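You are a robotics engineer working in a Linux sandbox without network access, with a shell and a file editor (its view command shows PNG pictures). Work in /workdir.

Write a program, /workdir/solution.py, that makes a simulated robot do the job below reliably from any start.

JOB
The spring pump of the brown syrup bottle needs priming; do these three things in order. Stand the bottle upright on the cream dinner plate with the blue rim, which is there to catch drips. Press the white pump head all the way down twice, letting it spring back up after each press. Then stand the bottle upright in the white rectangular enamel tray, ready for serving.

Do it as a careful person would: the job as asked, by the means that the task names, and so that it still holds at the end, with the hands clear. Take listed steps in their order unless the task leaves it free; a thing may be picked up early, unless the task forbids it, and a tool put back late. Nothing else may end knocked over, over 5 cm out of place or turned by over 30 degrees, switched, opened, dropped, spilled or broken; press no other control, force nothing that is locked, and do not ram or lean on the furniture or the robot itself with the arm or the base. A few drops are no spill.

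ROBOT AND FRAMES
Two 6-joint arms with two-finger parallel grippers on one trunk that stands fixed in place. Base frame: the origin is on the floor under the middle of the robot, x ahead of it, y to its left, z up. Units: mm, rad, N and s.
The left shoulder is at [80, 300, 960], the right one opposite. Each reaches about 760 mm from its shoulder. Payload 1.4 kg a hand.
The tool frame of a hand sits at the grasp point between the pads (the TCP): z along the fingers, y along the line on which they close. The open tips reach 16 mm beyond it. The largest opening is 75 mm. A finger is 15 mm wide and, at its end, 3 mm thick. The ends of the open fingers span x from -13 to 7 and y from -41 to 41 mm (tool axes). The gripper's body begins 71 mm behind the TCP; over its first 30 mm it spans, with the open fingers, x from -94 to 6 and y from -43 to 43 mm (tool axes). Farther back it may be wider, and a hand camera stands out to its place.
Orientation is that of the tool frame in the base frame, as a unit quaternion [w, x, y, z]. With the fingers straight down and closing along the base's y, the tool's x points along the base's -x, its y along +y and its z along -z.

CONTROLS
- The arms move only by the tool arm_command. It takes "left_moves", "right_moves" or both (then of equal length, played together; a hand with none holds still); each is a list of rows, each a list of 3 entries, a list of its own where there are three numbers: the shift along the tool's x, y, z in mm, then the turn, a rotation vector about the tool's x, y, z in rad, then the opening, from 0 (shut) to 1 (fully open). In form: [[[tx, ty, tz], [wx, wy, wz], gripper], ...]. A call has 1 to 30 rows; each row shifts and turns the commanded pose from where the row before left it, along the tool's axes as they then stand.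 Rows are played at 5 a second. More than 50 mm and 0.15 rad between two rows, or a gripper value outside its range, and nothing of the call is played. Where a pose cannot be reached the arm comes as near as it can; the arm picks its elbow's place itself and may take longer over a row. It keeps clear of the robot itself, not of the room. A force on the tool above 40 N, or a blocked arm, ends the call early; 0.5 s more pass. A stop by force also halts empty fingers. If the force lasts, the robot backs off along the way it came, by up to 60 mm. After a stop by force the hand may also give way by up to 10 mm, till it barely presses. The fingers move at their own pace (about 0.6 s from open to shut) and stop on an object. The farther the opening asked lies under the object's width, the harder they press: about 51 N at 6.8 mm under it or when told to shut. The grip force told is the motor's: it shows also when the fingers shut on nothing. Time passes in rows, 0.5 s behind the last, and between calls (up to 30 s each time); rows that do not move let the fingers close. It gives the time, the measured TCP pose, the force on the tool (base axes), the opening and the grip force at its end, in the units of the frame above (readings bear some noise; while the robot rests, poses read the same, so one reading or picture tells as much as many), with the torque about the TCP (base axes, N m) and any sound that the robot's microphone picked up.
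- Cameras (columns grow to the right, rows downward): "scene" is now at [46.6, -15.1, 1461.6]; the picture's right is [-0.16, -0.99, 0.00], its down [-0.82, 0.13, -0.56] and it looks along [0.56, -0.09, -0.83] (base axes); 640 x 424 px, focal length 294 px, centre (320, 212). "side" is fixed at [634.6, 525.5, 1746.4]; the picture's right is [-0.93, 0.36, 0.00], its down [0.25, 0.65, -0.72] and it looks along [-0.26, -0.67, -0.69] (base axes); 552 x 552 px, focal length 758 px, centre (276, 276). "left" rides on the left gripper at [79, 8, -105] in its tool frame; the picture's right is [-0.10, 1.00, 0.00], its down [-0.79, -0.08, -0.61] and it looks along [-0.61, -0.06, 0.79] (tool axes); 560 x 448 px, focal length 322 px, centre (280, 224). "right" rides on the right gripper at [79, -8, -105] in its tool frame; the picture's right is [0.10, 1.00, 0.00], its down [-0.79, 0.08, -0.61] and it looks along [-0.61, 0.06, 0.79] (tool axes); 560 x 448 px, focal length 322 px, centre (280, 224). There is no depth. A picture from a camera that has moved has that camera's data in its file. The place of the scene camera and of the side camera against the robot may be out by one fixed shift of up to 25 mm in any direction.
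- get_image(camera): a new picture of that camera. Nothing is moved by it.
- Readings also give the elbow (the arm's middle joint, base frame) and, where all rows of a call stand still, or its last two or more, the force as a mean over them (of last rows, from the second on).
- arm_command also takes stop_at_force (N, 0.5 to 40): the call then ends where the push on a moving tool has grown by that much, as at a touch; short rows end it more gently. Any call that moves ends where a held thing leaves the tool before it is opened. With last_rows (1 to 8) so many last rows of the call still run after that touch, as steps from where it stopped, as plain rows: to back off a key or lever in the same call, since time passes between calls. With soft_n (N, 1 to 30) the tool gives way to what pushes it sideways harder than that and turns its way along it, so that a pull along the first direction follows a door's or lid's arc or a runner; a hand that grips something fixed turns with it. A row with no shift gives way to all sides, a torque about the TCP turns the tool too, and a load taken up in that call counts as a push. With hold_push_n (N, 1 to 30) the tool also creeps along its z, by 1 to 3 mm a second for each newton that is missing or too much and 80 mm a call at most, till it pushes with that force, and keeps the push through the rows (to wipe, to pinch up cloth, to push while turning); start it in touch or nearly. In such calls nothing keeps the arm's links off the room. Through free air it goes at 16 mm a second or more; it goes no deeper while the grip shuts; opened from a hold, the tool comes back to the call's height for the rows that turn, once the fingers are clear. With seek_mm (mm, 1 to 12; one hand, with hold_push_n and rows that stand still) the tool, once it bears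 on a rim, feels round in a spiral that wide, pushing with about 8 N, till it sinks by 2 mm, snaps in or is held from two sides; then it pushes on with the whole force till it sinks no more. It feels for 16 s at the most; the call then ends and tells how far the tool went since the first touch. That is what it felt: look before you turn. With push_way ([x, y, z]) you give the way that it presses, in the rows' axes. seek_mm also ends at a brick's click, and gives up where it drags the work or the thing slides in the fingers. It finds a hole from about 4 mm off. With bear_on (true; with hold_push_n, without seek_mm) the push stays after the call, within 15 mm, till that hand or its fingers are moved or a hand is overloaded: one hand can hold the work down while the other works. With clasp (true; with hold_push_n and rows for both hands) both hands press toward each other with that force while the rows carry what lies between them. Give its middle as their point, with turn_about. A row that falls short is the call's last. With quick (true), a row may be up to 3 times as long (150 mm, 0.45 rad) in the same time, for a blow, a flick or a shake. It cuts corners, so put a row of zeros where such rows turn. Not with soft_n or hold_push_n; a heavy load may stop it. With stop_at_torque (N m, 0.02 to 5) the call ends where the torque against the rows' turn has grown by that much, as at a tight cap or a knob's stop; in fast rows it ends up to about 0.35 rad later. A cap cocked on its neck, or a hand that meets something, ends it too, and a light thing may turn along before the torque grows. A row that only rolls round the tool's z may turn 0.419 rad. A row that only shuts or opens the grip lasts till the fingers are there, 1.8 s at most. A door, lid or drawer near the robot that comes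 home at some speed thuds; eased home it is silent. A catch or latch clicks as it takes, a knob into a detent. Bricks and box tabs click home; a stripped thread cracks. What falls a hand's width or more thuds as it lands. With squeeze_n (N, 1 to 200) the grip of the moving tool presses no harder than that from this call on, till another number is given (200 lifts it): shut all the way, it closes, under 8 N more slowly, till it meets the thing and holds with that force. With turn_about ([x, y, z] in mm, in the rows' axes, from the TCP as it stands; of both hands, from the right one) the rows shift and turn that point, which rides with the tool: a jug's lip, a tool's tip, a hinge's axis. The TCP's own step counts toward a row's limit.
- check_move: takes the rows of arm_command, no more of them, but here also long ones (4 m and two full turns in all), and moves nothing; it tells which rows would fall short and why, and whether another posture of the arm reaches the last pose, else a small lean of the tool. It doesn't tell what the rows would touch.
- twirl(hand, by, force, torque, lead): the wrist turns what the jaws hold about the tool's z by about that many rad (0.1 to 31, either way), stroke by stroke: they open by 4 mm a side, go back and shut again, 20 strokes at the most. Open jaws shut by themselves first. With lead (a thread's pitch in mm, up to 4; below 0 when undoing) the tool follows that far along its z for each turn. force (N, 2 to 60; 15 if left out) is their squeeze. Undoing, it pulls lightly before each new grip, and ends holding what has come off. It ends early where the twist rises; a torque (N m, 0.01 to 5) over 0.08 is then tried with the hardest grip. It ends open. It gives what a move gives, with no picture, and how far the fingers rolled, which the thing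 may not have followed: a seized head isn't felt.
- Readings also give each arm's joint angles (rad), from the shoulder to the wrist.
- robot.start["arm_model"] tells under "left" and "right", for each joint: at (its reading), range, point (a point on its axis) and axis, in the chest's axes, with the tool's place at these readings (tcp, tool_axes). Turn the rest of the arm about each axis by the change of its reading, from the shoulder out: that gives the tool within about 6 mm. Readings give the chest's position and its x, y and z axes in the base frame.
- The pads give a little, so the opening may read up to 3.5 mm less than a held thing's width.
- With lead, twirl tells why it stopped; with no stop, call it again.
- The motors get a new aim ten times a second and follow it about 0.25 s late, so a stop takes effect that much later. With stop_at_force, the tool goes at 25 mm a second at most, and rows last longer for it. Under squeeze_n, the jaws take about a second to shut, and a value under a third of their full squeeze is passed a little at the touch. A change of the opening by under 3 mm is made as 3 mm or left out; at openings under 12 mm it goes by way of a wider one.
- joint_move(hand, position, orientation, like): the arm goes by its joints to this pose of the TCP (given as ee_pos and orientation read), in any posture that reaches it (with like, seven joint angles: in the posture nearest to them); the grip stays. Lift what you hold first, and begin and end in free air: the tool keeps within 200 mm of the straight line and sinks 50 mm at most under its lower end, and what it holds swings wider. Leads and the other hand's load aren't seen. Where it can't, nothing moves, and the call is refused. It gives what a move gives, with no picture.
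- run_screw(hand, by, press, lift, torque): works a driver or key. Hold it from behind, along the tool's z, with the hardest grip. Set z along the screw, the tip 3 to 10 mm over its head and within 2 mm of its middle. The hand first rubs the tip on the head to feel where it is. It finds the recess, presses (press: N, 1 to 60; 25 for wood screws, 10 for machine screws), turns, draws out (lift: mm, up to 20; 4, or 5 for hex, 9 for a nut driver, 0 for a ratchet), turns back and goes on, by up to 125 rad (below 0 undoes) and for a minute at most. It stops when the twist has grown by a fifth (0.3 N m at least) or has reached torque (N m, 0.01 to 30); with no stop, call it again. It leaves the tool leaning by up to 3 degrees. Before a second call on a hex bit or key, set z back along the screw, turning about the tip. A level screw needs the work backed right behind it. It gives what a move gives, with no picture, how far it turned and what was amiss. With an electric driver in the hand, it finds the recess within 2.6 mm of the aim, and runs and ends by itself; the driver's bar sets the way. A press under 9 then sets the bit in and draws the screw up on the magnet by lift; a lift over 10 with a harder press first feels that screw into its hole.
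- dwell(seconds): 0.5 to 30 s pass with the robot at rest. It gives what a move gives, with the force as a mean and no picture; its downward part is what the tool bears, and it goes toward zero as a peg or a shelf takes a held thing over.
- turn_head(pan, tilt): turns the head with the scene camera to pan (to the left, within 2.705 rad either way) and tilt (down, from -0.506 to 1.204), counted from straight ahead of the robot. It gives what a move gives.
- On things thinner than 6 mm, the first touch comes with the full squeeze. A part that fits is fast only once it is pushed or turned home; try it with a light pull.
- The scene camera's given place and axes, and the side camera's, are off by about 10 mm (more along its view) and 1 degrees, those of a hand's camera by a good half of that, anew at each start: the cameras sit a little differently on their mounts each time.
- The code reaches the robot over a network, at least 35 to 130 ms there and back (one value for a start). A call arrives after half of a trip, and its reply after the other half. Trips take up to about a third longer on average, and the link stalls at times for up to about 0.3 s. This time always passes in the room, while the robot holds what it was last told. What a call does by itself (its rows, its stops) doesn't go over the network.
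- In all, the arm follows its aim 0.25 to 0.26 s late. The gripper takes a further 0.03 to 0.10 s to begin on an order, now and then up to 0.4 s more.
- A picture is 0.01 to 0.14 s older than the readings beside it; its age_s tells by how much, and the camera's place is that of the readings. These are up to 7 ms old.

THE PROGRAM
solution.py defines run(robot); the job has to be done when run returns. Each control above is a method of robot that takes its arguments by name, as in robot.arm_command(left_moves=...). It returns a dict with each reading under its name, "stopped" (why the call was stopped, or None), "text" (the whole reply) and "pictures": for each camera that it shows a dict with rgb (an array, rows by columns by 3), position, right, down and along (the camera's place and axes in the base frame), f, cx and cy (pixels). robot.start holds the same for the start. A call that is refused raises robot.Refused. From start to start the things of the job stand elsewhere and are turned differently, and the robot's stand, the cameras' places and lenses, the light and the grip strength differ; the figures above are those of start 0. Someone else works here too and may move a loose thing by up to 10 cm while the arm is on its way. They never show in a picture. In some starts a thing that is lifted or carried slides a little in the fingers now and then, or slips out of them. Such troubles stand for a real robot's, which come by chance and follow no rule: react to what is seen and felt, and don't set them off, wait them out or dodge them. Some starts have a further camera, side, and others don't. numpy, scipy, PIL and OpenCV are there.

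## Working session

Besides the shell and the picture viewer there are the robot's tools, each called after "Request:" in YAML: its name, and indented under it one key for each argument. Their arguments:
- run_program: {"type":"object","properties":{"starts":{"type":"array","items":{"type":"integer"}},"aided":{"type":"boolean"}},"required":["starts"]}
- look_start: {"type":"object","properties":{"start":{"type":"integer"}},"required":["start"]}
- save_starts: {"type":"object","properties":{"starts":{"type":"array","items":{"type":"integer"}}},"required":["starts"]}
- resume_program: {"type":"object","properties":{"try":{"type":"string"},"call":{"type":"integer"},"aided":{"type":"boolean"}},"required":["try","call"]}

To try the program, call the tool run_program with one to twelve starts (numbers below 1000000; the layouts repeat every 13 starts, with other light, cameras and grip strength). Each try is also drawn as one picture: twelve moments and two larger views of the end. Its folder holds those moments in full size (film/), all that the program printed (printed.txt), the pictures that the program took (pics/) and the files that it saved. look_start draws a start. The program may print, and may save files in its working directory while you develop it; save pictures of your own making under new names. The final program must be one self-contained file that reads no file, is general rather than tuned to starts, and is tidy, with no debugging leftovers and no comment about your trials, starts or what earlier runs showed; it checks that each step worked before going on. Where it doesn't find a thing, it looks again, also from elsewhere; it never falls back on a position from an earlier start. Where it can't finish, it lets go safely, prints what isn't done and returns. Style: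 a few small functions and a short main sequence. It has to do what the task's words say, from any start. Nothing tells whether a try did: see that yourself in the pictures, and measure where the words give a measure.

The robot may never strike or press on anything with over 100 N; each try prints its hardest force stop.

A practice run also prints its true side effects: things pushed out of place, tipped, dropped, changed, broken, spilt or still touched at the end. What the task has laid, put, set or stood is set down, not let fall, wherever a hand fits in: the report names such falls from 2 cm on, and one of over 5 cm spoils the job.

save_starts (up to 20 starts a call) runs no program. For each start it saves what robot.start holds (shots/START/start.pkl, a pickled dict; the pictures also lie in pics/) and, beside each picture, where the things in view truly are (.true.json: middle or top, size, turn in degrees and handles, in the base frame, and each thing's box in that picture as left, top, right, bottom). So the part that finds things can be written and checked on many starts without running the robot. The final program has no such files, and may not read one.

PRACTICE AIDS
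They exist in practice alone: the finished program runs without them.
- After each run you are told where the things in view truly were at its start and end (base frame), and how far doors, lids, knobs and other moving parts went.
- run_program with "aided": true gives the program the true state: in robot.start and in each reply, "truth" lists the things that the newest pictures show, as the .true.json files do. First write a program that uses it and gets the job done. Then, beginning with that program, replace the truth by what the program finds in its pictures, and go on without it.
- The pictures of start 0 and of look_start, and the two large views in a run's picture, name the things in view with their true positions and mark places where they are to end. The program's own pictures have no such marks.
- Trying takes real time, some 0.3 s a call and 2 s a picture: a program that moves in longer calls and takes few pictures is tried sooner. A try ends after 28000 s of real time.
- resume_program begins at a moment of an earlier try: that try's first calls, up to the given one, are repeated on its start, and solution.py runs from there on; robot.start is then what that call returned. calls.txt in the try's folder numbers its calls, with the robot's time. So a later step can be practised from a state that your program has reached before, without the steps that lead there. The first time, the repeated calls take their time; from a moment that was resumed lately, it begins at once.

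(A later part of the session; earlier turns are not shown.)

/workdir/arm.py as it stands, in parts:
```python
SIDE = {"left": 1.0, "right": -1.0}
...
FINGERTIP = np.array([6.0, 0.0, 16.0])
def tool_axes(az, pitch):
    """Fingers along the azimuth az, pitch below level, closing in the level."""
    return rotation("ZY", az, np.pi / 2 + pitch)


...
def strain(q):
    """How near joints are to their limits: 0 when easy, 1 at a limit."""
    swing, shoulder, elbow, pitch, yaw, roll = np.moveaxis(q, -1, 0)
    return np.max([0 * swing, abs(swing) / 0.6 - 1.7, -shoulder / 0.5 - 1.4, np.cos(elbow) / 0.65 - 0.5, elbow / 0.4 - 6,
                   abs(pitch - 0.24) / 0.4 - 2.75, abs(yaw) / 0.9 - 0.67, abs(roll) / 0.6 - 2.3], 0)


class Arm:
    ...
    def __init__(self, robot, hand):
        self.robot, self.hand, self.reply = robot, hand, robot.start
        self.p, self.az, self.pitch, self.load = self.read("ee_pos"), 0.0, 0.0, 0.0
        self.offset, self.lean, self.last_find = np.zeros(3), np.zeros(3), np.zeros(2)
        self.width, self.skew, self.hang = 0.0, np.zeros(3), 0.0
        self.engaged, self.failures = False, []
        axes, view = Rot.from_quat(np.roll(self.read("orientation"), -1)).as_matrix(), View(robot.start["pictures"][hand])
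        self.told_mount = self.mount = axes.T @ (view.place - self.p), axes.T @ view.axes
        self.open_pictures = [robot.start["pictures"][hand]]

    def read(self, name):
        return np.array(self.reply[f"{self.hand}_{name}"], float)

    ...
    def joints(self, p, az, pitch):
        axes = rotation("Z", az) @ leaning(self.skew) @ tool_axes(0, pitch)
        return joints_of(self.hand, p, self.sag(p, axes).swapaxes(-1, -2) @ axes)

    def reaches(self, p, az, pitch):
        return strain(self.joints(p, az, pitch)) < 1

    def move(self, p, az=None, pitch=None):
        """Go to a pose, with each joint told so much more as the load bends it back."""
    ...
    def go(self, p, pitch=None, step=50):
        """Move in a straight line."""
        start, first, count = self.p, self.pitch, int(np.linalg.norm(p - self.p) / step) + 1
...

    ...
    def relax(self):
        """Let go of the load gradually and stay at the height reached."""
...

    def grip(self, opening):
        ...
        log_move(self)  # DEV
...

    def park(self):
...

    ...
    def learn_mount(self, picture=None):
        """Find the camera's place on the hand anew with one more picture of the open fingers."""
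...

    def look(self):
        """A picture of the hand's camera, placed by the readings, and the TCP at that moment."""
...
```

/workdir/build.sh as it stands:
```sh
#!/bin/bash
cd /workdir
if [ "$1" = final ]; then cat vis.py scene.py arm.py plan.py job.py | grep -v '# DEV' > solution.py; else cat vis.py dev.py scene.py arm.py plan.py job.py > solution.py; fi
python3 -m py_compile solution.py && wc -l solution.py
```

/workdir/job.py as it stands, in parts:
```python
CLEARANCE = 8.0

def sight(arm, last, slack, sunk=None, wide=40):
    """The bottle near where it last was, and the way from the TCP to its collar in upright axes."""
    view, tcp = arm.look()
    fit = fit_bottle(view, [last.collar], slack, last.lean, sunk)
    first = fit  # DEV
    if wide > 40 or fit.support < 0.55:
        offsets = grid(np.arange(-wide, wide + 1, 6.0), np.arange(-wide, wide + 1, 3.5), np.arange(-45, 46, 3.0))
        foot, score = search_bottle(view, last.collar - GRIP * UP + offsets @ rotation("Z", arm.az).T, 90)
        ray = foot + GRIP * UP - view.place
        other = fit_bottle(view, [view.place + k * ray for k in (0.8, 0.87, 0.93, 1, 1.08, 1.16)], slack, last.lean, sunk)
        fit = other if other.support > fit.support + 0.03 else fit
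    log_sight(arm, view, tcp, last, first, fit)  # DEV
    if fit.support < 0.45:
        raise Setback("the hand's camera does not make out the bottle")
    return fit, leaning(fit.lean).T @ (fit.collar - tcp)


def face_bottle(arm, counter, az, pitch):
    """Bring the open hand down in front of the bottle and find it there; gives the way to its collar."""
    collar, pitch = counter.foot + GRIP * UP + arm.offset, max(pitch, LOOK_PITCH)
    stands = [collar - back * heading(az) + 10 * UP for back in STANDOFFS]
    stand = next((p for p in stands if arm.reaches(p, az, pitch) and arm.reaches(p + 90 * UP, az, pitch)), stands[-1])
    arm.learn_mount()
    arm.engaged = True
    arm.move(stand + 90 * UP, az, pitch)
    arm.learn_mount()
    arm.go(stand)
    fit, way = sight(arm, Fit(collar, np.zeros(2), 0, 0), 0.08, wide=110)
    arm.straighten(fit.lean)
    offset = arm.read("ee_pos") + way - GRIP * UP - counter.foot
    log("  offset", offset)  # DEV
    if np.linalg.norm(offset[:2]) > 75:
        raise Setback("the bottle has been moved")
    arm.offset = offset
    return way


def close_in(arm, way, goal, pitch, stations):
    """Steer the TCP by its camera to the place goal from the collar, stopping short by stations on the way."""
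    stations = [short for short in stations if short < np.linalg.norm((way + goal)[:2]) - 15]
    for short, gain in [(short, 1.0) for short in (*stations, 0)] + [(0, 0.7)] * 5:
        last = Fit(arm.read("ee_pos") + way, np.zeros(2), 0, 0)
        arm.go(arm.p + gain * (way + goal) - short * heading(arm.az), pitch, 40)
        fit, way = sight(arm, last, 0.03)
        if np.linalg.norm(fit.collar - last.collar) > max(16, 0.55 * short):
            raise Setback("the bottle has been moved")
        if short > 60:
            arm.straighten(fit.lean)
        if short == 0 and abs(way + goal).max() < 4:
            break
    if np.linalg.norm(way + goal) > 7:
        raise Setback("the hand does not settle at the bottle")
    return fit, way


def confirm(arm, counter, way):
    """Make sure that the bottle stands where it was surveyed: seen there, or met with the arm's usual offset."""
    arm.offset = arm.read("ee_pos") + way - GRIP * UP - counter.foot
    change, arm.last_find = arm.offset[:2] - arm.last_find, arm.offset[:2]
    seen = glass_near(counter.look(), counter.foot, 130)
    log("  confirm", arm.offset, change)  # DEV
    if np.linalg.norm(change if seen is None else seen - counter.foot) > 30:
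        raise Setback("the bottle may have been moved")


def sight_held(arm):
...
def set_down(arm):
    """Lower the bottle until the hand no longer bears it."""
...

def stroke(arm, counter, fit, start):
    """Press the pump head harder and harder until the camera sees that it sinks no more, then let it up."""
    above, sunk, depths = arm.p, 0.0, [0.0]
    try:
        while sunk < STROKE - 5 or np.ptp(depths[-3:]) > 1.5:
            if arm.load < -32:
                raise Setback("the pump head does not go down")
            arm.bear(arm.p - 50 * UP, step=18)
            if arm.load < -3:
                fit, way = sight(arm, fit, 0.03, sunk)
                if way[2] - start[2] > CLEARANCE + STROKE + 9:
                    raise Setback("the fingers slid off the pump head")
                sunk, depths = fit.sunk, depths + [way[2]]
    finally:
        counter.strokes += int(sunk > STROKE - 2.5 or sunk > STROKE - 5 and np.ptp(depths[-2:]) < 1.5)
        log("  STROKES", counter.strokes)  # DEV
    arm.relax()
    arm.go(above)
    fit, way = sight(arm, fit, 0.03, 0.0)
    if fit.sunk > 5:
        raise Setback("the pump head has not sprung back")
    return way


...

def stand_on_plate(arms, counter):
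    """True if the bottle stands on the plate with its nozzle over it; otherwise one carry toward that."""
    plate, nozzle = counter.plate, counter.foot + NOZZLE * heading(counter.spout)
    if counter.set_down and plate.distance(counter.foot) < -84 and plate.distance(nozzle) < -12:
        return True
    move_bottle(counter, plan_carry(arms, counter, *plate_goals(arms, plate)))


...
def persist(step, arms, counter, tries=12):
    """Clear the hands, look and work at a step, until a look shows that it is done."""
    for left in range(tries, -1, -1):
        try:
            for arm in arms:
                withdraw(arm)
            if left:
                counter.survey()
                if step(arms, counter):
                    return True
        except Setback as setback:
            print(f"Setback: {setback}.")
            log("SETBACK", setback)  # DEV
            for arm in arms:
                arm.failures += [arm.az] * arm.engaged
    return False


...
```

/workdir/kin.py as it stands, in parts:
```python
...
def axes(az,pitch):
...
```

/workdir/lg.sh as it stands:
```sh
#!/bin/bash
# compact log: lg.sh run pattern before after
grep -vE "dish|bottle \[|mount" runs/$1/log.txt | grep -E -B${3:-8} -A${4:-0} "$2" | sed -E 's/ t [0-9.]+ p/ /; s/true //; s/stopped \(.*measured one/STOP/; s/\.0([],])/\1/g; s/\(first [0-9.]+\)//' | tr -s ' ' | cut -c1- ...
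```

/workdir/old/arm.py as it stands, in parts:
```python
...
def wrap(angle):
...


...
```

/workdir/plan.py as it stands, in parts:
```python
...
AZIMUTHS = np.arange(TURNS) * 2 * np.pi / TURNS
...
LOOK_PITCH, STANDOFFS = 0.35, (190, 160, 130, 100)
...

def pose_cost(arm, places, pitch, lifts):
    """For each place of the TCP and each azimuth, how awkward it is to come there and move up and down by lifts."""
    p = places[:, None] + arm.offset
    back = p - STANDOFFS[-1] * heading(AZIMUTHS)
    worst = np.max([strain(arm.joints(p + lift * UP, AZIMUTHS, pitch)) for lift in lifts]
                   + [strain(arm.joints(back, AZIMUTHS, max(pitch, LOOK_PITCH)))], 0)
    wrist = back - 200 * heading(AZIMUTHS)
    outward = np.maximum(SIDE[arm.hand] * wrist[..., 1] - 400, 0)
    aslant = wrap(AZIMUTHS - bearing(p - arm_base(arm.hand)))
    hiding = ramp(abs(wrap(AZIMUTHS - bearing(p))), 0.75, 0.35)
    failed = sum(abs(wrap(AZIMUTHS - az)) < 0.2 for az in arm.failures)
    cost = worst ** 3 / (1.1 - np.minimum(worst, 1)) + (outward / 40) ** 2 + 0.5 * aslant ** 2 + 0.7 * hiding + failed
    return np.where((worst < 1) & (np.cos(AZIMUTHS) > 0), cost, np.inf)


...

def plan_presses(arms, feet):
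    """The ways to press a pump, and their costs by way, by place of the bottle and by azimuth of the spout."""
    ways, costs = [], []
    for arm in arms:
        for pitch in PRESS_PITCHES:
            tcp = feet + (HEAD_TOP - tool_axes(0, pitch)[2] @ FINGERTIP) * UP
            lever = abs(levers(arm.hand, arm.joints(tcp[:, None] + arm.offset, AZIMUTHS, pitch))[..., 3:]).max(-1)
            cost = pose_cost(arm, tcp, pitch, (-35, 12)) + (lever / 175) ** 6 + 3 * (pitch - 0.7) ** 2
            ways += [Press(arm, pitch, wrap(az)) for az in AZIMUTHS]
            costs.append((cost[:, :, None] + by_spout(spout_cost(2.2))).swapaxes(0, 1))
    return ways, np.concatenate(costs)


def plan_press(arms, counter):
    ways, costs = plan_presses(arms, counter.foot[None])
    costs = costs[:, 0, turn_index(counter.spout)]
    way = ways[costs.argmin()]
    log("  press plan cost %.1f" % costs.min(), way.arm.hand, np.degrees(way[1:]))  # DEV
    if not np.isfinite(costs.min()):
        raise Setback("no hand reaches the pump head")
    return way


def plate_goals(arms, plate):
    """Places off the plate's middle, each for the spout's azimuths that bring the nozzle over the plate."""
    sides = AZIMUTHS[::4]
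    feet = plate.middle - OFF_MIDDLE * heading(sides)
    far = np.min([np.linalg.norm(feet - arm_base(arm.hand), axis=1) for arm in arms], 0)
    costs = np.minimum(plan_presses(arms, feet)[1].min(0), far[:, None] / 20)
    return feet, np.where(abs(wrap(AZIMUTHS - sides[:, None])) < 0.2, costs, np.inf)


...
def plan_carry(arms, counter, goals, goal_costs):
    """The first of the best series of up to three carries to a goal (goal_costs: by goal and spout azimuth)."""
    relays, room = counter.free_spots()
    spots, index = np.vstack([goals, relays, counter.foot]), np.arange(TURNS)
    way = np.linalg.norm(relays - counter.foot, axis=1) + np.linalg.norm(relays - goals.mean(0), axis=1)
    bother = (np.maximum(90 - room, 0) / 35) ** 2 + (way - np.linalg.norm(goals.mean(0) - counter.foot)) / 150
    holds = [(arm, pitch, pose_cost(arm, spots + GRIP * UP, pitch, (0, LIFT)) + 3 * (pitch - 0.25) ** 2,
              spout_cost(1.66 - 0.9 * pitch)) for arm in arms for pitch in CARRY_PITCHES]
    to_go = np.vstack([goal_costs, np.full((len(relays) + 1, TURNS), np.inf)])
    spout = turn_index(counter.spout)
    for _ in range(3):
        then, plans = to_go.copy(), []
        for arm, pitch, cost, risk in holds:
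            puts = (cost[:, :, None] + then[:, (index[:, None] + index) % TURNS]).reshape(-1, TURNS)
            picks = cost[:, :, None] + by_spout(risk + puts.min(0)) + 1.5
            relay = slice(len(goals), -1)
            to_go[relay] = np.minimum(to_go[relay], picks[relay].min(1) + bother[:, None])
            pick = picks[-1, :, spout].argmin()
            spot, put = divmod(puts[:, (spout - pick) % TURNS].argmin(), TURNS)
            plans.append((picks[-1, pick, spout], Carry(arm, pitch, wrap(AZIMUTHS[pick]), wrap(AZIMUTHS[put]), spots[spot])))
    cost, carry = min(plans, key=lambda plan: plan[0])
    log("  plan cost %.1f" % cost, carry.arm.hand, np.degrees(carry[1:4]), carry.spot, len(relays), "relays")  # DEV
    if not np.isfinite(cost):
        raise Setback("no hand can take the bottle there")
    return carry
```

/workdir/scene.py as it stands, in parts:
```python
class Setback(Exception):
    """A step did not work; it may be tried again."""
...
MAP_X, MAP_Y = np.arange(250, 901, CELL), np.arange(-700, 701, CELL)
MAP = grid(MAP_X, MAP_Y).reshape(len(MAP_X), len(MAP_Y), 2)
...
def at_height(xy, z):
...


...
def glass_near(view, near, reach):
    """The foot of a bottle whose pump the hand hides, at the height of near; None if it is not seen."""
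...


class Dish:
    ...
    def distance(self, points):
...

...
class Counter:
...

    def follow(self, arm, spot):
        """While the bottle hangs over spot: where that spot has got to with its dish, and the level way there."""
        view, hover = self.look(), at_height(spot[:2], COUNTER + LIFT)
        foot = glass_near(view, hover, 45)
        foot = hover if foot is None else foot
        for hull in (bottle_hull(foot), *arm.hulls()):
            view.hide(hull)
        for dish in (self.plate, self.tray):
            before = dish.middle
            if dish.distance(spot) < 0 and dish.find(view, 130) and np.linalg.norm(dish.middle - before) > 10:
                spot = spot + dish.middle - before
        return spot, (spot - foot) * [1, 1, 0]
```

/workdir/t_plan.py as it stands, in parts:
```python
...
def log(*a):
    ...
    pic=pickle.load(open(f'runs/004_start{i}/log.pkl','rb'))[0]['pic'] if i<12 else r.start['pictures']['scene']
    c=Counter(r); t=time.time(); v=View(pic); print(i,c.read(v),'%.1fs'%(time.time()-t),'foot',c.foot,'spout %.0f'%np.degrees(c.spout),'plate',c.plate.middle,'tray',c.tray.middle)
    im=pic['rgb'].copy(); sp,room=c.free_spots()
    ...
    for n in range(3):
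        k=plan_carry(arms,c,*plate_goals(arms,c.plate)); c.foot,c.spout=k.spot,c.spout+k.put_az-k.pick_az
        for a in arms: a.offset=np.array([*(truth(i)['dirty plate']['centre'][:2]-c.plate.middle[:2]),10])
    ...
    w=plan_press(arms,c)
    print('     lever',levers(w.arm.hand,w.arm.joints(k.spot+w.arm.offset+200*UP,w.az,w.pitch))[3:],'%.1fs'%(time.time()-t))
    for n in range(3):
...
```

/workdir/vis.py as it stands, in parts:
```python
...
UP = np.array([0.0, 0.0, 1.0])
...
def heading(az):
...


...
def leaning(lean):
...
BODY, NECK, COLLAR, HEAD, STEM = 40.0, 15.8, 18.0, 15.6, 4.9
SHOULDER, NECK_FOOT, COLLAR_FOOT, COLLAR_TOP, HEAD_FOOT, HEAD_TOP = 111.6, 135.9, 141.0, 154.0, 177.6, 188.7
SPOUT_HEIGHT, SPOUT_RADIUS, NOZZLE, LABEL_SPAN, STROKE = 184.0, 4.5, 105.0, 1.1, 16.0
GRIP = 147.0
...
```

```bash
cd /workdir && python3 - <<'E'
s=open('scene.py').read()
s=s.replace('''    def follow(self''','''    def wall(self, side):
        """How far out to that side the counter ends at a wall."""
        return np.min(side * MAP_Y[(self.room.max(0) < 10) & (side * MAP_Y > 300)], initial=MAP_Y[-1])

    def follow(self''')
open('scene.py','w').write(s)

s=open('plan.py').read()
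s=s.replace("def pose_cost(arm, places, pitch, lifts):","def pose_cost(arm, counter, places, pitch, lifts):")
s=s.replace('''    p = places[:, None] + arm.offset
    back = p - STANDOFFS[-1] * heading(AZIMUTHS)
    worst = np.max([strain(arm.joints(p + lift * UP, AZIMUTHS, pitch)) for lift in lifts]
                   + [strain(arm.joints(back, AZIMUTHS, max(pitch, LOOK_PITCH)))], 0)
    wrist = back - 200 * heading(AZIMUTHS)
    outward = np.maximum(SIDE[arm.hand] * wrist[..., 1] - 400, 0)
''','''    p, ahead, side = places[:, None] + arm.offset, heading(AZIMUTHS), SIDE[arm.hand]
    poses = [(p + lift * UP, pitch) for lift in lifts]
    poses += [(p - 65 * ahead, pitch), (p - STANDOFFS[-1] * ahead, max(pitch, LOOK_PITCH))]
    worst = np.max([strain(arm.joints(place, AZIMUTHS, tilt)) for place, tilt in poses], 0)
    outward = np.maximum(side * (places[:, None] - 340 * ahead)[..., 1] + 100 - counter.wall(side), 0)
''')
s=s.replace("(outward / 40) ** 2","(outward / 25) ** 2")
s=s.replace("def plan_presses(arms, feet):","def plan_presses(arms, counter, feet):").replace("pose_cost(arm, tcp,","pose_cost(arm, counter, tcp,")
s=s.replace("plan_presses(arms, counter.foot[None])","plan_presses(arms, counter, counter.foot[None])")
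s=s.replace("def plate_goals(arms, plate):","def plate_goals(arms, counter):").replace("feet = plate.middle","feet = counter.plate.middle").replace("plan_presses(arms, feet)","plan_presses(arms, counter, feet)")
s=s.replace("pose_cost(arm, spots + GRIP","pose_cost(arm, counter, spots + GRIP")
s=s.replace("    failed = sum(abs(wrap(AZIMUTHS - az)) < 0.2 for az in arm.failures)","    failed = sum(abs(wrap(AZIMUTHS - az)) < 0.2 for az in arm.failures)")
open('plan.py','w').write(s)

s=open('arm.py').read()
s=s.replace("self.engaged, self.failures = False, []","self.approach, self.failures = None, []")
open('arm.py','w').write(s)

s=open('job.py').read()
s=s.replace('''    stand = next((p for p in stands if arm.reaches(p, az, pitch) and arm.reaches(p + 90 * UP, az, pitch)), stands[-1])
    arm.learn_mount()
    arm.engaged = True
    arm.move(stand + 90 * UP, az, pitch)
''','''    pairs = [(stand + rise * UP, stand) for rise in (90, 45, 0) for stand in stands]
    above, stand = next((pair for pair in pairs if arm.reaches(np.array(pair), az, pitch).all()), pairs[-1])
    arm.learn_mount()
    arm.approach = az
    arm.move(above, az, pitch)
''')
s=s.replace('''        arm.go(arm.p + gain * (way + goal) - short * heading(arm.az), pitch, 40)
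''','''        arm.go(arm.p + gain * (way + goal) - short * heading(arm.az), pitch if short < 100 else arm.pitch, 40)
''')
s=s.replace('''    seen = glass_near(counter.look(), counter.foot, 130)
    log("  confirm", arm.offset, change)  # DEV
    if np.linalg.norm(change if seen is None else seen - counter.foot) > 30:
        raise Setback("the bottle may have been moved")
''','''    log("  confirm", arm.offset, change)  # DEV
    if np.linalg.norm(change) > 30 and (np.linalg.norm(arm.last_find) > 62
                                        or glass_near(counter.look(), counter.foot, 15) is None):
        raise Setback("the bottle may have been moved")
''')
i,j=s.index("def stroke("),s.index("def stand_on_plate")
s=s[:i]+'''def stroke(arm, counter, fit, goal):
    """Press the pump head harder and harder until the camera sees the fingertips sink no more, then let it up."""
    above, depths = arm.p, [-CLEARANCE] * 3
    try:
        while depths[-1] < STROKE - 5 or np.ptp(depths[-3:]) > 1.5:
            if arm.load < -34:
                raise Setback("the pump head does not go down")
            arm.load -= 2.0
            arm.move(at_height(above[:2], arm.read("ee_pos")[2]))
            found = find_bottle(arm, fit, 0.03, np.clip(depths[-1] + 2, 0, STROKE))
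            if found:
                fit, way = found
                if np.linalg.norm((way + goal)[:2]) > HEAD or (way + goal)[2] > CLEARANCE + STROKE + 9:
                    raise Setback("the fingertips are off the pump head")
                depths.append((way + goal)[2] - CLEARANCE)
    finally:
        counter.strokes += int(depths[-1] > STROKE - 2 or depths[-1] > STROKE - 5 and np.ptp(depths[-2:]) <= 1.5)
        log("  STROKES", counter.strokes, np.array(depths))  # DEV
    arm.relax()
    arm.go(above)


def press_pump(counter, press):
    """Put the shut fingertips over the pump head and make the strokes that are still due."""
    arm, pitch, az = press
    way = face_bottle(arm, counter, az, pitch)
    arm.grip(0)
    goal = (HEAD_TOP - GRIP + CLEARANCE) * UP + 2 * heading(az) - tool_axes(az, pitch) @ FINGERTIP
    fit, way = close_in(arm, way, goal, pitch, (110, 55))
    confirm(arm, counter, way)
    while counter.strokes < 2:
        stroke(arm, counter, fit, goal)
        if sight(arm, fit, 0.03, 0.0)[0].sunk > 5:
            raise Setback("the pump head has not sprung back")
        if counter.strokes < 2:
            fit, way = close_in(arm, -goal, goal, pitch, ())


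def withdraw(arm):
    """Set down what is held, let go, draw the hand back and up, and park it."""
    if arm.approach is not None and arm.p[2] < 1250:
        if arm.load > 0:
            set_down(arm)
        arm.relax()
        arm.grip(0.75)
        arm.grip(1)
        for shift in [-40 * heading(arm.az) + 4 * UP] * 3 + [45 * UP] * 2:
            pitches = [pitch for pitch in arm.pitch + np.array([0, 0.08, 0.16]) if arm.reaches(arm.p + shift, arm.az, pitch)]
            if pitches:
                arm.move(arm.p + shift, pitch=pitches[0])
    arm.approach = None
    arm.park()


'''+s[j:]
s=s.replace("plate_goals(arms, plate)","plate_goals(arms, counter)")
s=s.replace("                arm.failures += [arm.az] * arm.engaged\n","                arm.failures += [] if arm.approach is None else [arm.approach]\n")
s=s.replace('''def sight(arm, last, slack, sunk=None, wide=40):
    """The bottle near where it last was, and the way from the TCP to its collar in upright axes."""''','''def find_bottle(arm, last, slack, sunk=None, wide=40):
    """The bottle near where it last was and the way from the TCP to its collar in upright axes, or None."""''')
s=s.replace('''    if fit.support < 0.45:
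        raise Setback("the hand's camera does not make out the bottle")
    return fit, leaning(fit.lean).T @ (fit.collar - tcp)


def face''','''    return (fit, leaning(fit.lean).T @ (fit.collar - tcp)) if fit.support > 0.45 else None


def sight(*args, **options):
    """Like find_bottle, with a second picture if need be."""
    found = find_bottle(*args, **options) or find_bottle(*args, **options)
    if not found:
        raise Setback("the hand's camera does not make out the bottle")
    return found


def face''')
open('job.py','w').write(s)
s=open('t_plan.py').read()
s=s.replace("plate_goals(arms,c.plate)","plate_goals(arms,c)").replace("'tray',c.tray.middle)","'walls',c.wall(-1),c.wall(1))").replace("    print('     lever'","    0 and print('     lever'")
open('t_plan.py','w').write(s)
E
./build.sh; python3 t_plan.py 2>&1 | sed -E 's/[0-9]+ relays//; s/plan cost//' | tr -s ' ' | awk '/^[0-9]/{printf "\n%s\n  ",$0;next}{printf "%s|",$0}'
```

```text
1056 solution.py

0 None 1.5s foot [404. -72.5 900. ] spout -164 plate [ 485.4 -399.5 905. ] walls 535.0 700.0
   6.2 left [ 7. -85. -20.] [ 400. -225. 900.] | 3.0 right [ 7. -10. 5.] [ 482.8 -384.7 905. ] | press 0.6 right [37. 5.]| 1.7 right [ 7. 5. 55.] [469.4 90.8 907. ] |
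1 None 1.4s foot [510.3 -30. 900. ] spout -152 plate [ 584.3 -305.8 905. ] walls 450.0 700.0
   6.8 left [ 14. -70. 0.] [510.3 -30. 900. ] | 4.0 right [14. 0. 10.] [ 576.8 -292.8 905. ] | press 1.5 right [37. 10.]| 3.6 right [14. 10. 40.] [510.3 -30. 900. ] | 1.6 left [ 14. -50. -10.] [503.1 334.2 907. ] |
2 None 1.3s foot [491. 36.2 900. ] spout -70 plate [ 598.2 -178.9 905. ] walls 570.0 700.0
   3.5 right [14. 10. 30.] [ 586.7 -169.3 905. ] | press 1.4 right [20. 50.]| 3.4 right [ 7. 30. 65.] [475. 175. 900.] | 1.6 left [ 14. -25. 0.] [486.6 444.5 907. ] |
3 None 1.2s foot [463.2 30. 900. ] spout 126 plate [ 575. -295. 905.] walls 570.0 700.0
   2.5 right [14. 50. 15.] [ 572.4 -309.8 905. ] | press 1.4 right [30. 25.]| 4.7 right [14. 25. 20.] [ 475. -125. 900.] | 2.7 left [ 7. -5. -10.] [452.9 297.2 907. ] |
4 None 1.3s foot [612. -41.1 900. ] spout 0 plate [ 470.2 -325.9 905. ] walls 630.0 700.0
   1.8 right [14. 40. 10.] [ 458.7 -316.3 905. ] | press 0.3 right [45. 15.]| 3.0 right [ 0. 10. 75.] [427.1 250.4 907. ] |
5 None 1.3s foot [628.7 78.5 900. ] spout 62 plate [ 504.5 -263.6 905. ] walls 525.0 700.0
   2.5 right [ 0. 50. 15.] [ 490.4 -268.7 905. ] | press 0.5 right [37. 25.]| 3.3 right [14. 25. 45.] [450. 0. 900.] | 1.7 left [ 7. -45. -10.] [478.9 324.3 907. ] |
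6 None 1.3s foot [634.3 -52.1 900. ] spout -180 plate [ 562.1 -274.3 905. ] walls 625.0 700.0
   7.1 right [ 0. 70. 20.] [ 569.6 -287.3 905. ] | press 0.9 right [25. 35.]| 2.6 right [ 0. 35. 60.] [521.6 205.4 907. ] |
7 None 1.4s foot [471.5 -36. 900. ] spout -6 plate [ 591.2 -334.6 905. ] walls 560.0 700.0
   2.6 right [14. 40. 15.] [ 577.1 -329.5 905. ] | press 1.0 right [30. 20.]| 3.5 right [14. 15. 25.] [ 475. -175. 900.] | 1.7 left [ 7. -65. -10.] [518.6 386.1 907. ] |
8 None 1.4s foot [ 422.6 -102.9 900. ] spout 106 plate [ 438.1 -336.3 905. ] walls 570.0 700.0
   1.8 right [14. 30. 5.] [ 435.5 -351. 905. ] | press 0.2 right [45. 15.]| 2.6 right [ 0. 10. 70.] [474.8 226.2 907. ] |
9 None 1.3s foot [442.2 49.4 900. ] spout -72 plate [ 438.8 -277.6 905. ] walls 510.0 700.0
   2.4 left [ 0. -40. -70.] [ 441.4 -262.9 905. ] | press 0.3 right [45. 20.]| 2.7 left [ 0. -65. -10.] [465.3 337.6 907. ] |
10 None 1.3s foot [500.8 36.3 900. ] spout 136 plate [ 535.8 -318.3 905. ] walls 455.0 700.0
   2.8 right [14. 55. 5.] [ 533.2 -333.1 905. ] | press 1.0 right [37. 5.]| 5.1 right [14. 5. -5.] [ 525. -100. 900.] | 2.5 left [ 7. -15. -20.] [571.6 274.8 907. ] |
11 None 1.4s foot [576.9 -55.2 900. ] spout -24 plate [ 736.3 -314.1 905. ] walls 590.0 305.0
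   7.4 right [ 0. 40. 20.] [ 724.8 -304.4 905. ] | press 2.9 right [10. 35.]| 4.5 right [ 7. 20. 40.] [576.9 -55.2 900. ] | 2.3 left [ 14. -50. 15.] [622.9 277.9 907. ] |
12 None 1.4s foot [658.7 99.6 900. ] spout -64 plate [ 434.4 -148.8 905. ] walls 560.0 700.0
   1.9 left [ 7. -35. -60.] [ 431.8 -134. 905. ] | press 0.3 right [45. 35.]| 1.5 left [ 14. -65. -20.] [464.8 210.4 907. ] |
```

```bash
cd /workdir && python3 - <<'E'
s=open('scene.py').read()
s=s.replace('''        return np.min(side * MAP_Y[(self.room.max(0) < 10) & (side * MAP_Y > 300)], initial=MAP_Y[-1])
''','''        counter = (self.room >= 10) | (self.plate.distance(MAP) < 10) | (self.tray.distance(MAP) < 10)
        return np.min(side * MAP_Y[~counter.any(0) & (side * MAP_Y > 300)], initial=MAP_Y[-1])
''')
open('scene.py','w').write(s)
s=open('plan.py').read()
s=s.replace("+ 100 - counter.wall(side)","+ 125 - counter.wall(side)")
open('plan.py','w').write(s)
E
./build.sh; python3 t_plan.py 2>&1 | sed -E 's/[0-9]+ relays//; s/plan cost//; s/foot.*walls/walls/' | tr -s ' ' | awk '/^[0-9]/{printf "\n%s ",$0;next}{printf "%s|",$0}' | sed -n '2,3p;12,13p'
```

```text
1057 solution.py
0 None 1.4s walls 535.0 700.0  6.3 left [ 7. -85. -20.] [ 400. -225. 900.] | 3.1 right [ 7. -10. 5.] [ 482.8 -384.7 905. ] | press 0.6 right [37. 5.]| 1.7 right [ 7. 5. 55.] [469.4 90.8 907. ] |
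1 None 1.3s walls 450.0 700.0  7.2 left [ 14. -70. -5.] [510.3 -30. 900. ] | 4.5 right [7. 5. 5.] [ 581.7 -291. 905. ] | press 1.7 right [ 25. -35.]| 3.9 right [ 7. 5. 40.] [510.3 -30. 900. ] | 1.6 left [ 14. -50. -10.] [503.1 334.2 907. ] |
10 None 1.2s walls 455.0 700.0  3.0 right [14. 65. 0.] [ 528.3 -331.3 905. ] | press 1.1 right [37. 0.]| 5.1 right [14. 0. 15.] [ 500. -100. 900.] | 2.7 left [ 7. -5. -20.] [571.6 274.8 907. ] |
11 None 1.2s walls 590.0 700.0  7.4 right [ 0. 40. 20.] [ 724.8 -304.4 905. ] | press 3.3 right [15. 30.]| 3.8 right [ 7. 20. 40.] [576.9 -55.2 900. ] | 1.6 left [ 14. -50. -15.] [622.9 277.9 907. ] |
```

Request:
run_program:
  starts: [6,8,9,10,11,2]
  aided: true

```text
start 6: the program ran to its end; ended at 169 s after 222 calls; force stops 0; side effects: none; picture: runs/018_start6/film.png
truly, at the start (base frame, mm): cocoa syrup bottle middle [632.0, -68.0, 977.0], turned -88.0 degrees; dirty plate middle [561.0, -295.0, 912.0], turned -92.0 degrees; syrup pump middle [609.0, -69.0, 1080.0], slid to -0.0 (shut 0.0, open 16.0); enamel tray middle [527.0, 213.0, 915.0], turned -103.0 degrees; top kitchen drawer middle [610.0, 473.0, 752.0], slid to 0.0 (shut 0.0, open 432.0); right window cupboard door middle [408.0, -404.0, 504.0], turned to 0.0 degrees (shut 0.0, open 88.0)
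truly, at the end (base frame, mm): cocoa syrup bottle middle [522.0, 192.0, 981.0], turned -113.0 degrees; dirty plate middle [561.0, -295.0, 912.0], turned -92.0 degrees; syrup pump middle [501.0, 201.0, 1084.0], slid to -0.0 (shut 0.0, open 16.0); enamel tray middle [527.0, 213.0, 915.0], turned -103.0 degrees
truly, parts that move: syrup pump slides from 0 (shut) to 16 (open) mm: -0 at the start, -0 to 16 on the way, -0 at the end; top kitchen drawer slides from 0 (shut) to 432 (open) mm: 0 at the start, 0 to 0 on the way, 0 at the end; right window cupboard door turns from 0 (shut) to 88 (open) degrees: 0 at the start, 0 to 0 on the way, 0 at the end
The bottle is primed and stands in the tray.

start 8: the program ran to its end; ended at 194 s after 247 calls; force stops 0; side effects: none; picture: runs/018_start8/film.png
truly, at the start (base frame, mm): cocoa syrup bottle middle [413.0, -80.0, 977.0], turned -163.0 degrees; dirty plate middle [431.0, -315.0, 912.0], turned 98.0 degrees; syrup pump middle [406.0, -58.0, 1080.0], slid to -0.0 (shut 0.0, open 16.0); enamel tray middle [459.0, 268.0, 915.0], turned 115.0 degrees; white tub middle [672.0, 110.0, 925.0], turned -90.0 degrees
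truly, at the end (base frame, mm): cocoa syrup bottle middle [470.0, 256.0, 981.0], turned -138.0 degrees; dirty plate middle [431.0, -315.0, 912.0], turned 98.0 degrees; syrup pump middle [455.0, 273.0, 1084.0], slid to -0.0 (shut 0.0, open 16.0); enamel tray middle [459.0, 268.0, 915.0], turned 114.0 degrees
truly, parts that move: syrup pump slides from 0 (shut) to 16 (open) mm: -0 at the start, -0 to 16 on the way, -0 at the end; top kitchen drawer slides from 0 (shut) to 432 (open) mm: 0 at the start, 0 to 0 on the way, 0 at the end
Setback: the bottle may have been moved.
The bottle is primed and stands in the tray.

start 9: the program ran to its end; ended at 178 s after 235 calls; force stops 0; side effects: none; picture: runs/018_start9/film.png
truly, at the start (base frame, mm): cocoa syrup bottle middle [472.0, 55.0, 977.0], turned 19.0 degrees; dirty plate middle [467.0, -273.0, 912.0], turned -82.0 degrees; syrup pump middle [479.0, 33.0, 1080.0], slid to -0.0 (shut 0.0, open 16.0); enamel tray middle [502.0, 351.0, 915.0], turned -31.0 degrees; left window cupboard door middle [408.0, 189.0, 503.0], turned to 0.0 degrees (shut 0.0, open 100.0); right window cupboard door middle [408.0, -254.0, 504.0], turned to 0.0 degrees (shut 0.0, open 88.0)
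truly, at the end (base frame, mm): cocoa syrup bottle middle [496.0, 345.0, 981.0], turned 37.0 degrees; dirty plate middle [467.0, -273.0, 912.0], turned -82.0 degrees; syrup pump middle [510.0, 327.0, 1084.0], slid to -0.0 (shut 0.0, open 16.0); enamel tray middle [502.0, 351.0, 915.0], turned -31.0 degrees
truly, parts that move: syrup pump slides from 0 (shut) to 16 (open) mm: -0 at the start, -0 to 16 on the way, -0 at the end; left window cupboard door turns from 0 (shut) to 100 (open) degrees: 0 at the start, 0 to 0 on the way, 0 at the end; right window cupboard door turns from 0 (shut) to 88 (open) degrees: 0 at the start, 0 to 0 on the way, 0 at the end; top kitchen drawer slides from 0 (shut) to 432 (open) mm: 0 at the start, 0 to 0 on the way, 0 at the end
The bottle is primed and stands in the tray.

start 10: the program ran to its end; ended at 247 s after 307 calls; force stops 0; side effects: none; picture: runs/018_start10/film.png
truly, at the start (base frame, mm): cocoa syrup bottle middle [504.0, 22.0, 977.0], turned -137.0 degrees; dirty plate middle [542.0, -326.0, 912.0], turned -62.0 degrees; syrup pump middle [488.0, 39.0, 1080.0], slid to -0.0 (shut 0.0, open 16.0); enamel tray middle [572.0, 254.0, 915.0], turned 12.0 degrees; left window cupboard door middle [408.0, 239.0, 503.0], turned to 0.0 degrees (shut 0.0, open 100.0); right window cupboard door middle [408.0, -204.0, 504.0], turned to 0.0 degrees (shut 0.0, open 88.0)
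truly, at the end (base frame, mm): cocoa syrup bottle middle [565.0, 250.0, 981.0], turned 160.0 degrees; dirty plate middle [542.0, -326.0, 912.0], turned -63.0 degrees; syrup pump middle [573.0, 272.0, 1084.0], slid to -0.0 (shut 0.0, open 16.0); enamel tray middle [572.0, 254.0, 915.0], turned 12.0 degrees
truly, parts that move: syrup pump slides from 0 (shut) to 16 (open) mm: -0 at the start, -0 to 16 on the way, -0 at the end; left window cupboard door turns from 0 (shut) to 100 (open) degrees: 0 at the start, 0 to 0 on the way, 0 at the end; right window cupboard door turns from 0 (shut) to 88 (open) degrees: 0 at the start, 0 to 0 on the way, 0 at the end
Setback: the bottle may have been moved.
The bottle is primed and stands in the tray.

start 11: the program ran to its end; ended at 310 s after 371 calls; force stops 0; side effects: none; picture: runs/018_start11/film.png
truly, at the start (base frame, mm): cocoa syrup bottle middle [541.0, -45.0, 977.0], turned 65.0 degrees; dirty plate middle [689.0, -293.0, 912.0], turned 30.0 degrees; syrup pump middle [562.0, -55.0, 1080.0], slid to -0.0 (shut 0.0, open 16.0); enamel tray middle [592.0, 277.0, 915.0], turned 9.0 degrees; right window cupboard door middle [508.0, -304.0, 504.0], turned to 0.0 degrees (shut 0.0, open 88.0)
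truly, at the end (base frame, mm): cocoa syrup bottle middle [588.0, 276.0, 981.0], turned 121.0 degrees; dirty plate middle [689.0, -293.0, 912.0], turned 30.0 degrees; syrup pump middle [608.0, 288.0, 1084.0], slid to -0.0 (shut 0.0, open 16.0); enamel tray middle [592.0, 277.0, 915.0], turned 9.0 degrees
truly, parts that move: syrup pump slides from 0 (shut) to 16 (open) mm: -0 at the start, -0 to 16 on the way, -0 at the end; right window cupboard door turns from 0 (shut) to 88 (open) degrees: 0 at the start, 0 to 0 on the way, 0 at the end; top kitchen drawer slides from 0 (shut) to 432 (open) mm: 0 at the start, 0 to 0 on the way, 0 at the end
Setback: the right arm was stopped (stopped (right hand): the arm was blocked (hand on something outside); the commanded pose is now the measured one).
Setback: the right arm was stopped (stopped (right hand): the arm was blocked (hand on something outside); the commanded pose is now the measured one).
Setback: the bottle has been moved.
The bottle is primed and stands in the tray.

start 2: the program ran to its end; ended at 367 s after 398 calls; force stops 0; side effects: syrup bottle tipped; syrup bottle was dropped, not set down; cocoa syrup bottle was let fall 5 cm into its place; picture: runs/018_start2/film.png
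truly, at the start (base frame, mm): cocoa syrup bottle middle [501.0, 35.0, 977.0], turned 20.0 degrees; dirty plate middle [606.0, -176.0, 912.0], turned 163.0 degrees; syrup pump middle [509.0, 13.0, 1080.0], slid to -0.0 (shut 0.0, open 16.0); enamel tray middle [494.0, 437.0, 915.0], turned -83.0 degrees; right window cupboard door middle [408.0, -304.0, 504.0], turned to 0.0 degrees (shut 0.0, open 88.0); top kitchen drawer middle [610.0, 573.0, 752.0], slid to 0.0 (shut 0.0, open 432.0); left window cupboard door middle [408.0, 139.0, 503.0], turned to 0.0 degrees (shut 0.0, open 100.0)
truly, at the end (base frame, mm): cocoa syrup bottle middle [637.0, -200.0, 944.0], turned -6.0 degrees; dirty plate middle [606.0, -177.0, 912.0], turned 162.0 degrees; syrup pump middle [654.0, -304.0, 940.0], slid to -0.0 (shut 0.0, open 16.0); enamel tray middle [494.0, 437.0, 915.0], turned -83.0 degrees
truly, parts that move: syrup pump slides from 0 (shut) to 16 (open) mm: -0 at the start, -0 to 16 on the way, -0 at the end; right window cupboard door turns from 0 (shut) to 88 (open) degrees: 0 at the start, 0 to 0 on the way, 0 at the end; top kitchen drawer slides from 0 (shut) to 432 (open) mm: 0 at the start, 0 to 0 on the way, 0 at the end; left window cupboard door turns from 0 (shut) to 100 (open) degrees: 0 at the start, 0 to 0 on the way, 0 at the end
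Setback: the left arm was stopped (stopped (left hand): the held thing left the tool; the commanded pose is now the measured one).
Setback: the hand's camera does not make out the bottle.
Setback: the hand's camera does not make out the bottle.
Setback: the hand's camera does not make out the bottle.
Setback: the hand's camera does not make out the bottle.
Setback: the hand's camera does not make out the bottle.
Setback: the hand's camera does not make out the bottle.
Setback: the plate is not to be seen.
Setback: the plate is not to be seen.
Setback: the plate is not to be seen.
Setback: the plate is not to be seen.
Setback: the plate is not to be seen.
Not done: stand the bottle in the tray
```

```bash
cd /workdir; for s in 6 8 9 10 11 2; do echo "=== $s"; grep -E "press plan|STROKES|SETB|MOVED" runs/018_start$s/log.txt | tr -s ' ' | sed -E 's/-8\. -8\. -8\.//' | cut -c1-130; done; ./lg.sh 018_start2 "SETBACK the left arm was" 14 12 | cut -c1-140
```

```text
=== 6
 press plan cost 0.7 right [30. 30.]
 STROKES 1 [ -2.1 -0.8 -0.6 3.5 5.6 8. 10.6 13.1 15.1 15.2 15.1]
 STROKES 2 [ -1.9 -1.3 -0.3 3.2 5. 8.9 10.6 13.5 15.1 15.2 15.1]
=== 8
SETBACK the bottle may have been moved
 press plan cost 0.3 right [53. 10.]
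 STROKES 1 [ -4.1 -1.5 -0.2 1.5 5.9 7.3 9.8 12.1 14.2 15. 15.2]
 STROKES 2 [ -4.2 -1.7 0.3 2.2 3.6 7.3 9.2 11.9 13.9 15. 15.2]
=== 9
 press plan cost 0.2 right [45. 25.]
 STROKES 1 [ -5.7 -0.6 0.8 4.7 7.1 10.8 13.3 16.5 16.3 15.9]
 STROKES 2 [ -4. -0.5 1.1 5.3 7.4 11.1 13.8 16.5 16.4 16.3]
=== 10
SETBACK the bottle may have been moved
 press plan cost 1.1 right [45. 0.]
 STROKES 1 [ -2.7 -0.8 1.8 4.8 7.8 9.7 12.8 15.9 16.7 16. ]
 STROKES 2 [ -0.3 -0.5 1.9 4.4 5.9 8.4 12.9 15. 15.1 16.4]
=== 11
 press plan cost 3.1 right [20. 25.]
 STROKES 1 [ -2.3 -2.2 -2.1 -0.6 1.8 4.5 7. 8.9 11.5 13.4 13.5]
SETBACK the right arm was stopped (stopped (right hand): the arm was blocked (hand on something outside); the commanded pose is no
 press plan cost 3.5 right [ 10. -35.]
 STROKES 2 [ -2.5 -2.3 -2.1 -1. 0.6 3.4 6.9 8.8 11.1 12.8 13.1]
SETBACK the right arm was stopped (stopped (right hand): the arm was blocked (hand on something outside); the commanded pose is no
SETBACK the bottle has been moved
=== 2
 press plan cost 1.1 right [25. 55.]
 STROKES 1 [ -2.4 -2.3 -1.4 0.6 4.3 4.8 8.2 10.3 12.9 13.5 13.7]
 STROKES 2 [ -2.5 -2.2 -1.3 0.6 2.3 4.9 7.1 10.1 12.6 13.6 13.1]
SETBACK the left arm was stopped (stopped (left hand): the held thing left the tool; the commanded pose is now the measured one)
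SETBACK the hand's camera does not make out the bottle
SETBACK the hand's camera does not make out the bottle
SETBACK the hand's camera does not make out the bottle
SETBACK the hand's camera does not make out the bottle
SETBACK the hand's camera does not make out the bottle
SETBACK the hand's camera does not make out the bottle
SETBACK the plate is not to be seen
SETBACK the plate is not to be seen
SETBACK the plate is not to be seen
SETBACK the plate is not to be seen
SETBACK the plate is not to be seen
 228 l [ 598.5 -170.6 1063.4] az -50 pi 0 err [ 0.7 2.2 -13.5] load 1.1 w 35.0 | [591, -166, 983] tilt 1 yaw 42.0 pump -0.0
 229 l [ 598.5 -170.6 1063.9] az -50 pi 0 err [ 0.6 1.9 -13.5] load 1.9 w 35.0 | [591, -166, 983] tilt 1 yaw 42.0 pump -0.0
 230 l [ 598.5 -170.6 1064.4] az -50 pi 0 err [ 0.9 1.9 -13.5] load 2.7 w 35.0 | [590, -166, 983] tilt 1 yaw 42.0 pump -0.0
 231 l [ 598.5 -170.6 1064.9] az -50 pi 0 err [ 1.1 2.3 -13.4] load 3.6 w 35.0 | [590, -166, 983] tilt 1 yaw 42.0 pump -0.0
 232 l [ 598.5 -170.6 1065.5] az -50 pi 0 err [ 1.1 2.4 -13.3] load 4.4 w 35.0 | [590, -166, 983] tilt 1 yaw 42.0 pump -0.0
 233 l [ 598.5 -170.6 1066.2] az -50 pi 0 err [ 1. 2. -13.4] load 5.2 w 35.0 | [590, -167, 983] tilt 1 yaw 42.0 pump -0.0
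 234 l [ 598.5 -170.6 1066.8] az -50 pi 0 err [ 2. 1.6 -7.3] load 6.0 w 35.0 | [592, -168, 989] tilt 0 yaw 42.0 pump -0.0
 235 l [ 598.5 -170.6 1073.5] az -50 pi 0 err [ 2.3 0.2 -4.5] load 6.4 w 35.0 | [593, -170, 998] tilt 1 yaw 42.0 pump -0.0
 236 l [ 598.5 -170.6 1083. ] az -50 pi 0 err [ 3.1 -0.7 -1.3] load 6.7 w 35.0 | [595, -172, 1011] tilt 2 yaw 42.0 pump -0.0
 237 l [ 598.5 -170.6 1095.7] az -50 pi 0 err [ 3.8 -0.9 -4.8] load 6.8 w 35.0 | [595, -173, 1021] tilt 2 yaw 42.0 pump -0.0
 238 l [ 598.5 -170.6 1096.6] az -50 pi 0 err [ 4.2 -1.2 -2.6] load 7.1 w 35.0 | [596, -173, 1024] tilt 2 yaw 42.0 pump -0.0
 239 l [ 593.5 -141.6 1096.6] az -48 pi 0 err [ 1.4 -5.7 6.4] load 7.1 w 34.9 | [586, -152, 1032] tilt 3 yaw 46.0 pump -0.0
 240 l [ 588.5 -112.5 1096.6] az -45 pi 0 err [ 2.5 -4.1 1.9] load 6.9 w 34.9 | [582, -120, 1028] tilt 2 yaw 48.0 pump -0.0
 241 l [ 583.5 -83.5 1096.6] az -43 pi 0 err [-5.6 -1.6 86.6] load 6.9 w 0.0 STOP | [579, -229, 955] tilt 85 yaw 158.0 pump -0.0
SETBACK the left arm was STOP)
 242 l [ 577.9 -85.1 1183.2] az -43 pi 0 err [-0.8 1.5 -0.5] load 0.0 w 0.0 | [637, -200, 944] tilt 91 yaw -6.0 pump -0.0
 243 l [ 577.9 -85.1 1183.2] az -43 pi 0 err [-0.6 1.3 1.4] load 0.0 w 55.9 | [637, -200, 944] tilt 91 yaw -6.0 pump -0.0
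 244 l [ 577.9 -85.1 1183.2] az -43 pi 0 err [-0.5 1.7 1.8] load 0.0 w 75.0 | [637, -200, 944] tilt 91 yaw -6.0 pump -0.0
 245 l [ 548.6 -57.9 1187.2] az -43 pi 0 err [ 1.4 -3.7 -5.8] load 0.0 w 75.0 | [637, -200, 944] tilt 91 yaw -6.0 pump -0.0
 246 l [ 519.3 -30.7 1191.2] az -43 pi 0 err [ 2. -2.1 -2.6] load 0.0 w 75.0 | [637, -200, 944] tilt 91 yaw -6.0 pump -0.0
 247 l [ 489.9 -3.5 1195.2] az -43 pi 0 err [ 1.5 -1.5 -0.4] load 0.0 w 75.0 | [637, -200, 944] tilt 91 yaw -6.0 pump -0.0
 248 l [ 489.9 -3.5 1240.2] az -43 pi 0 err [-2. 0.3 3.1] load 0.0 w 75.0 | [637, -200, 944] tilt 91 yaw -6.0 pump -0.0
 249 l [ 489.9 -3.5 1285.2] az -43 pi 0 err [-2.4 1.3 2.2] load 0.0 w 75.0 | [637, -200, 944] tilt 91 yaw -6.0 pump -0.0
 250 l [ 330. 300. 1310.] az 0 pi 10 err [-0.2 0.8 5.8] load 0.0 w 75.0 | [637, -200, 944] tilt 91 yaw -6.0 pump -0.0
SURVEY 253 foot [289.8 -68.6 900. ] spout 26 plate [ 594.9 -178.3 905. ] tray [481.1 446.5 907. ] rel plate [-305.1 109.7] rel tray [-191.3 
 rel plate [ 31. -23.] rel tray [ 143. -637.] | true [637, -200, 944] tilt 91 yaw -6.0 pump -0.0
 plan cost 1.7 left [ 7. -65. 0.] [481.1 446.5 907. ] 261 relays
```

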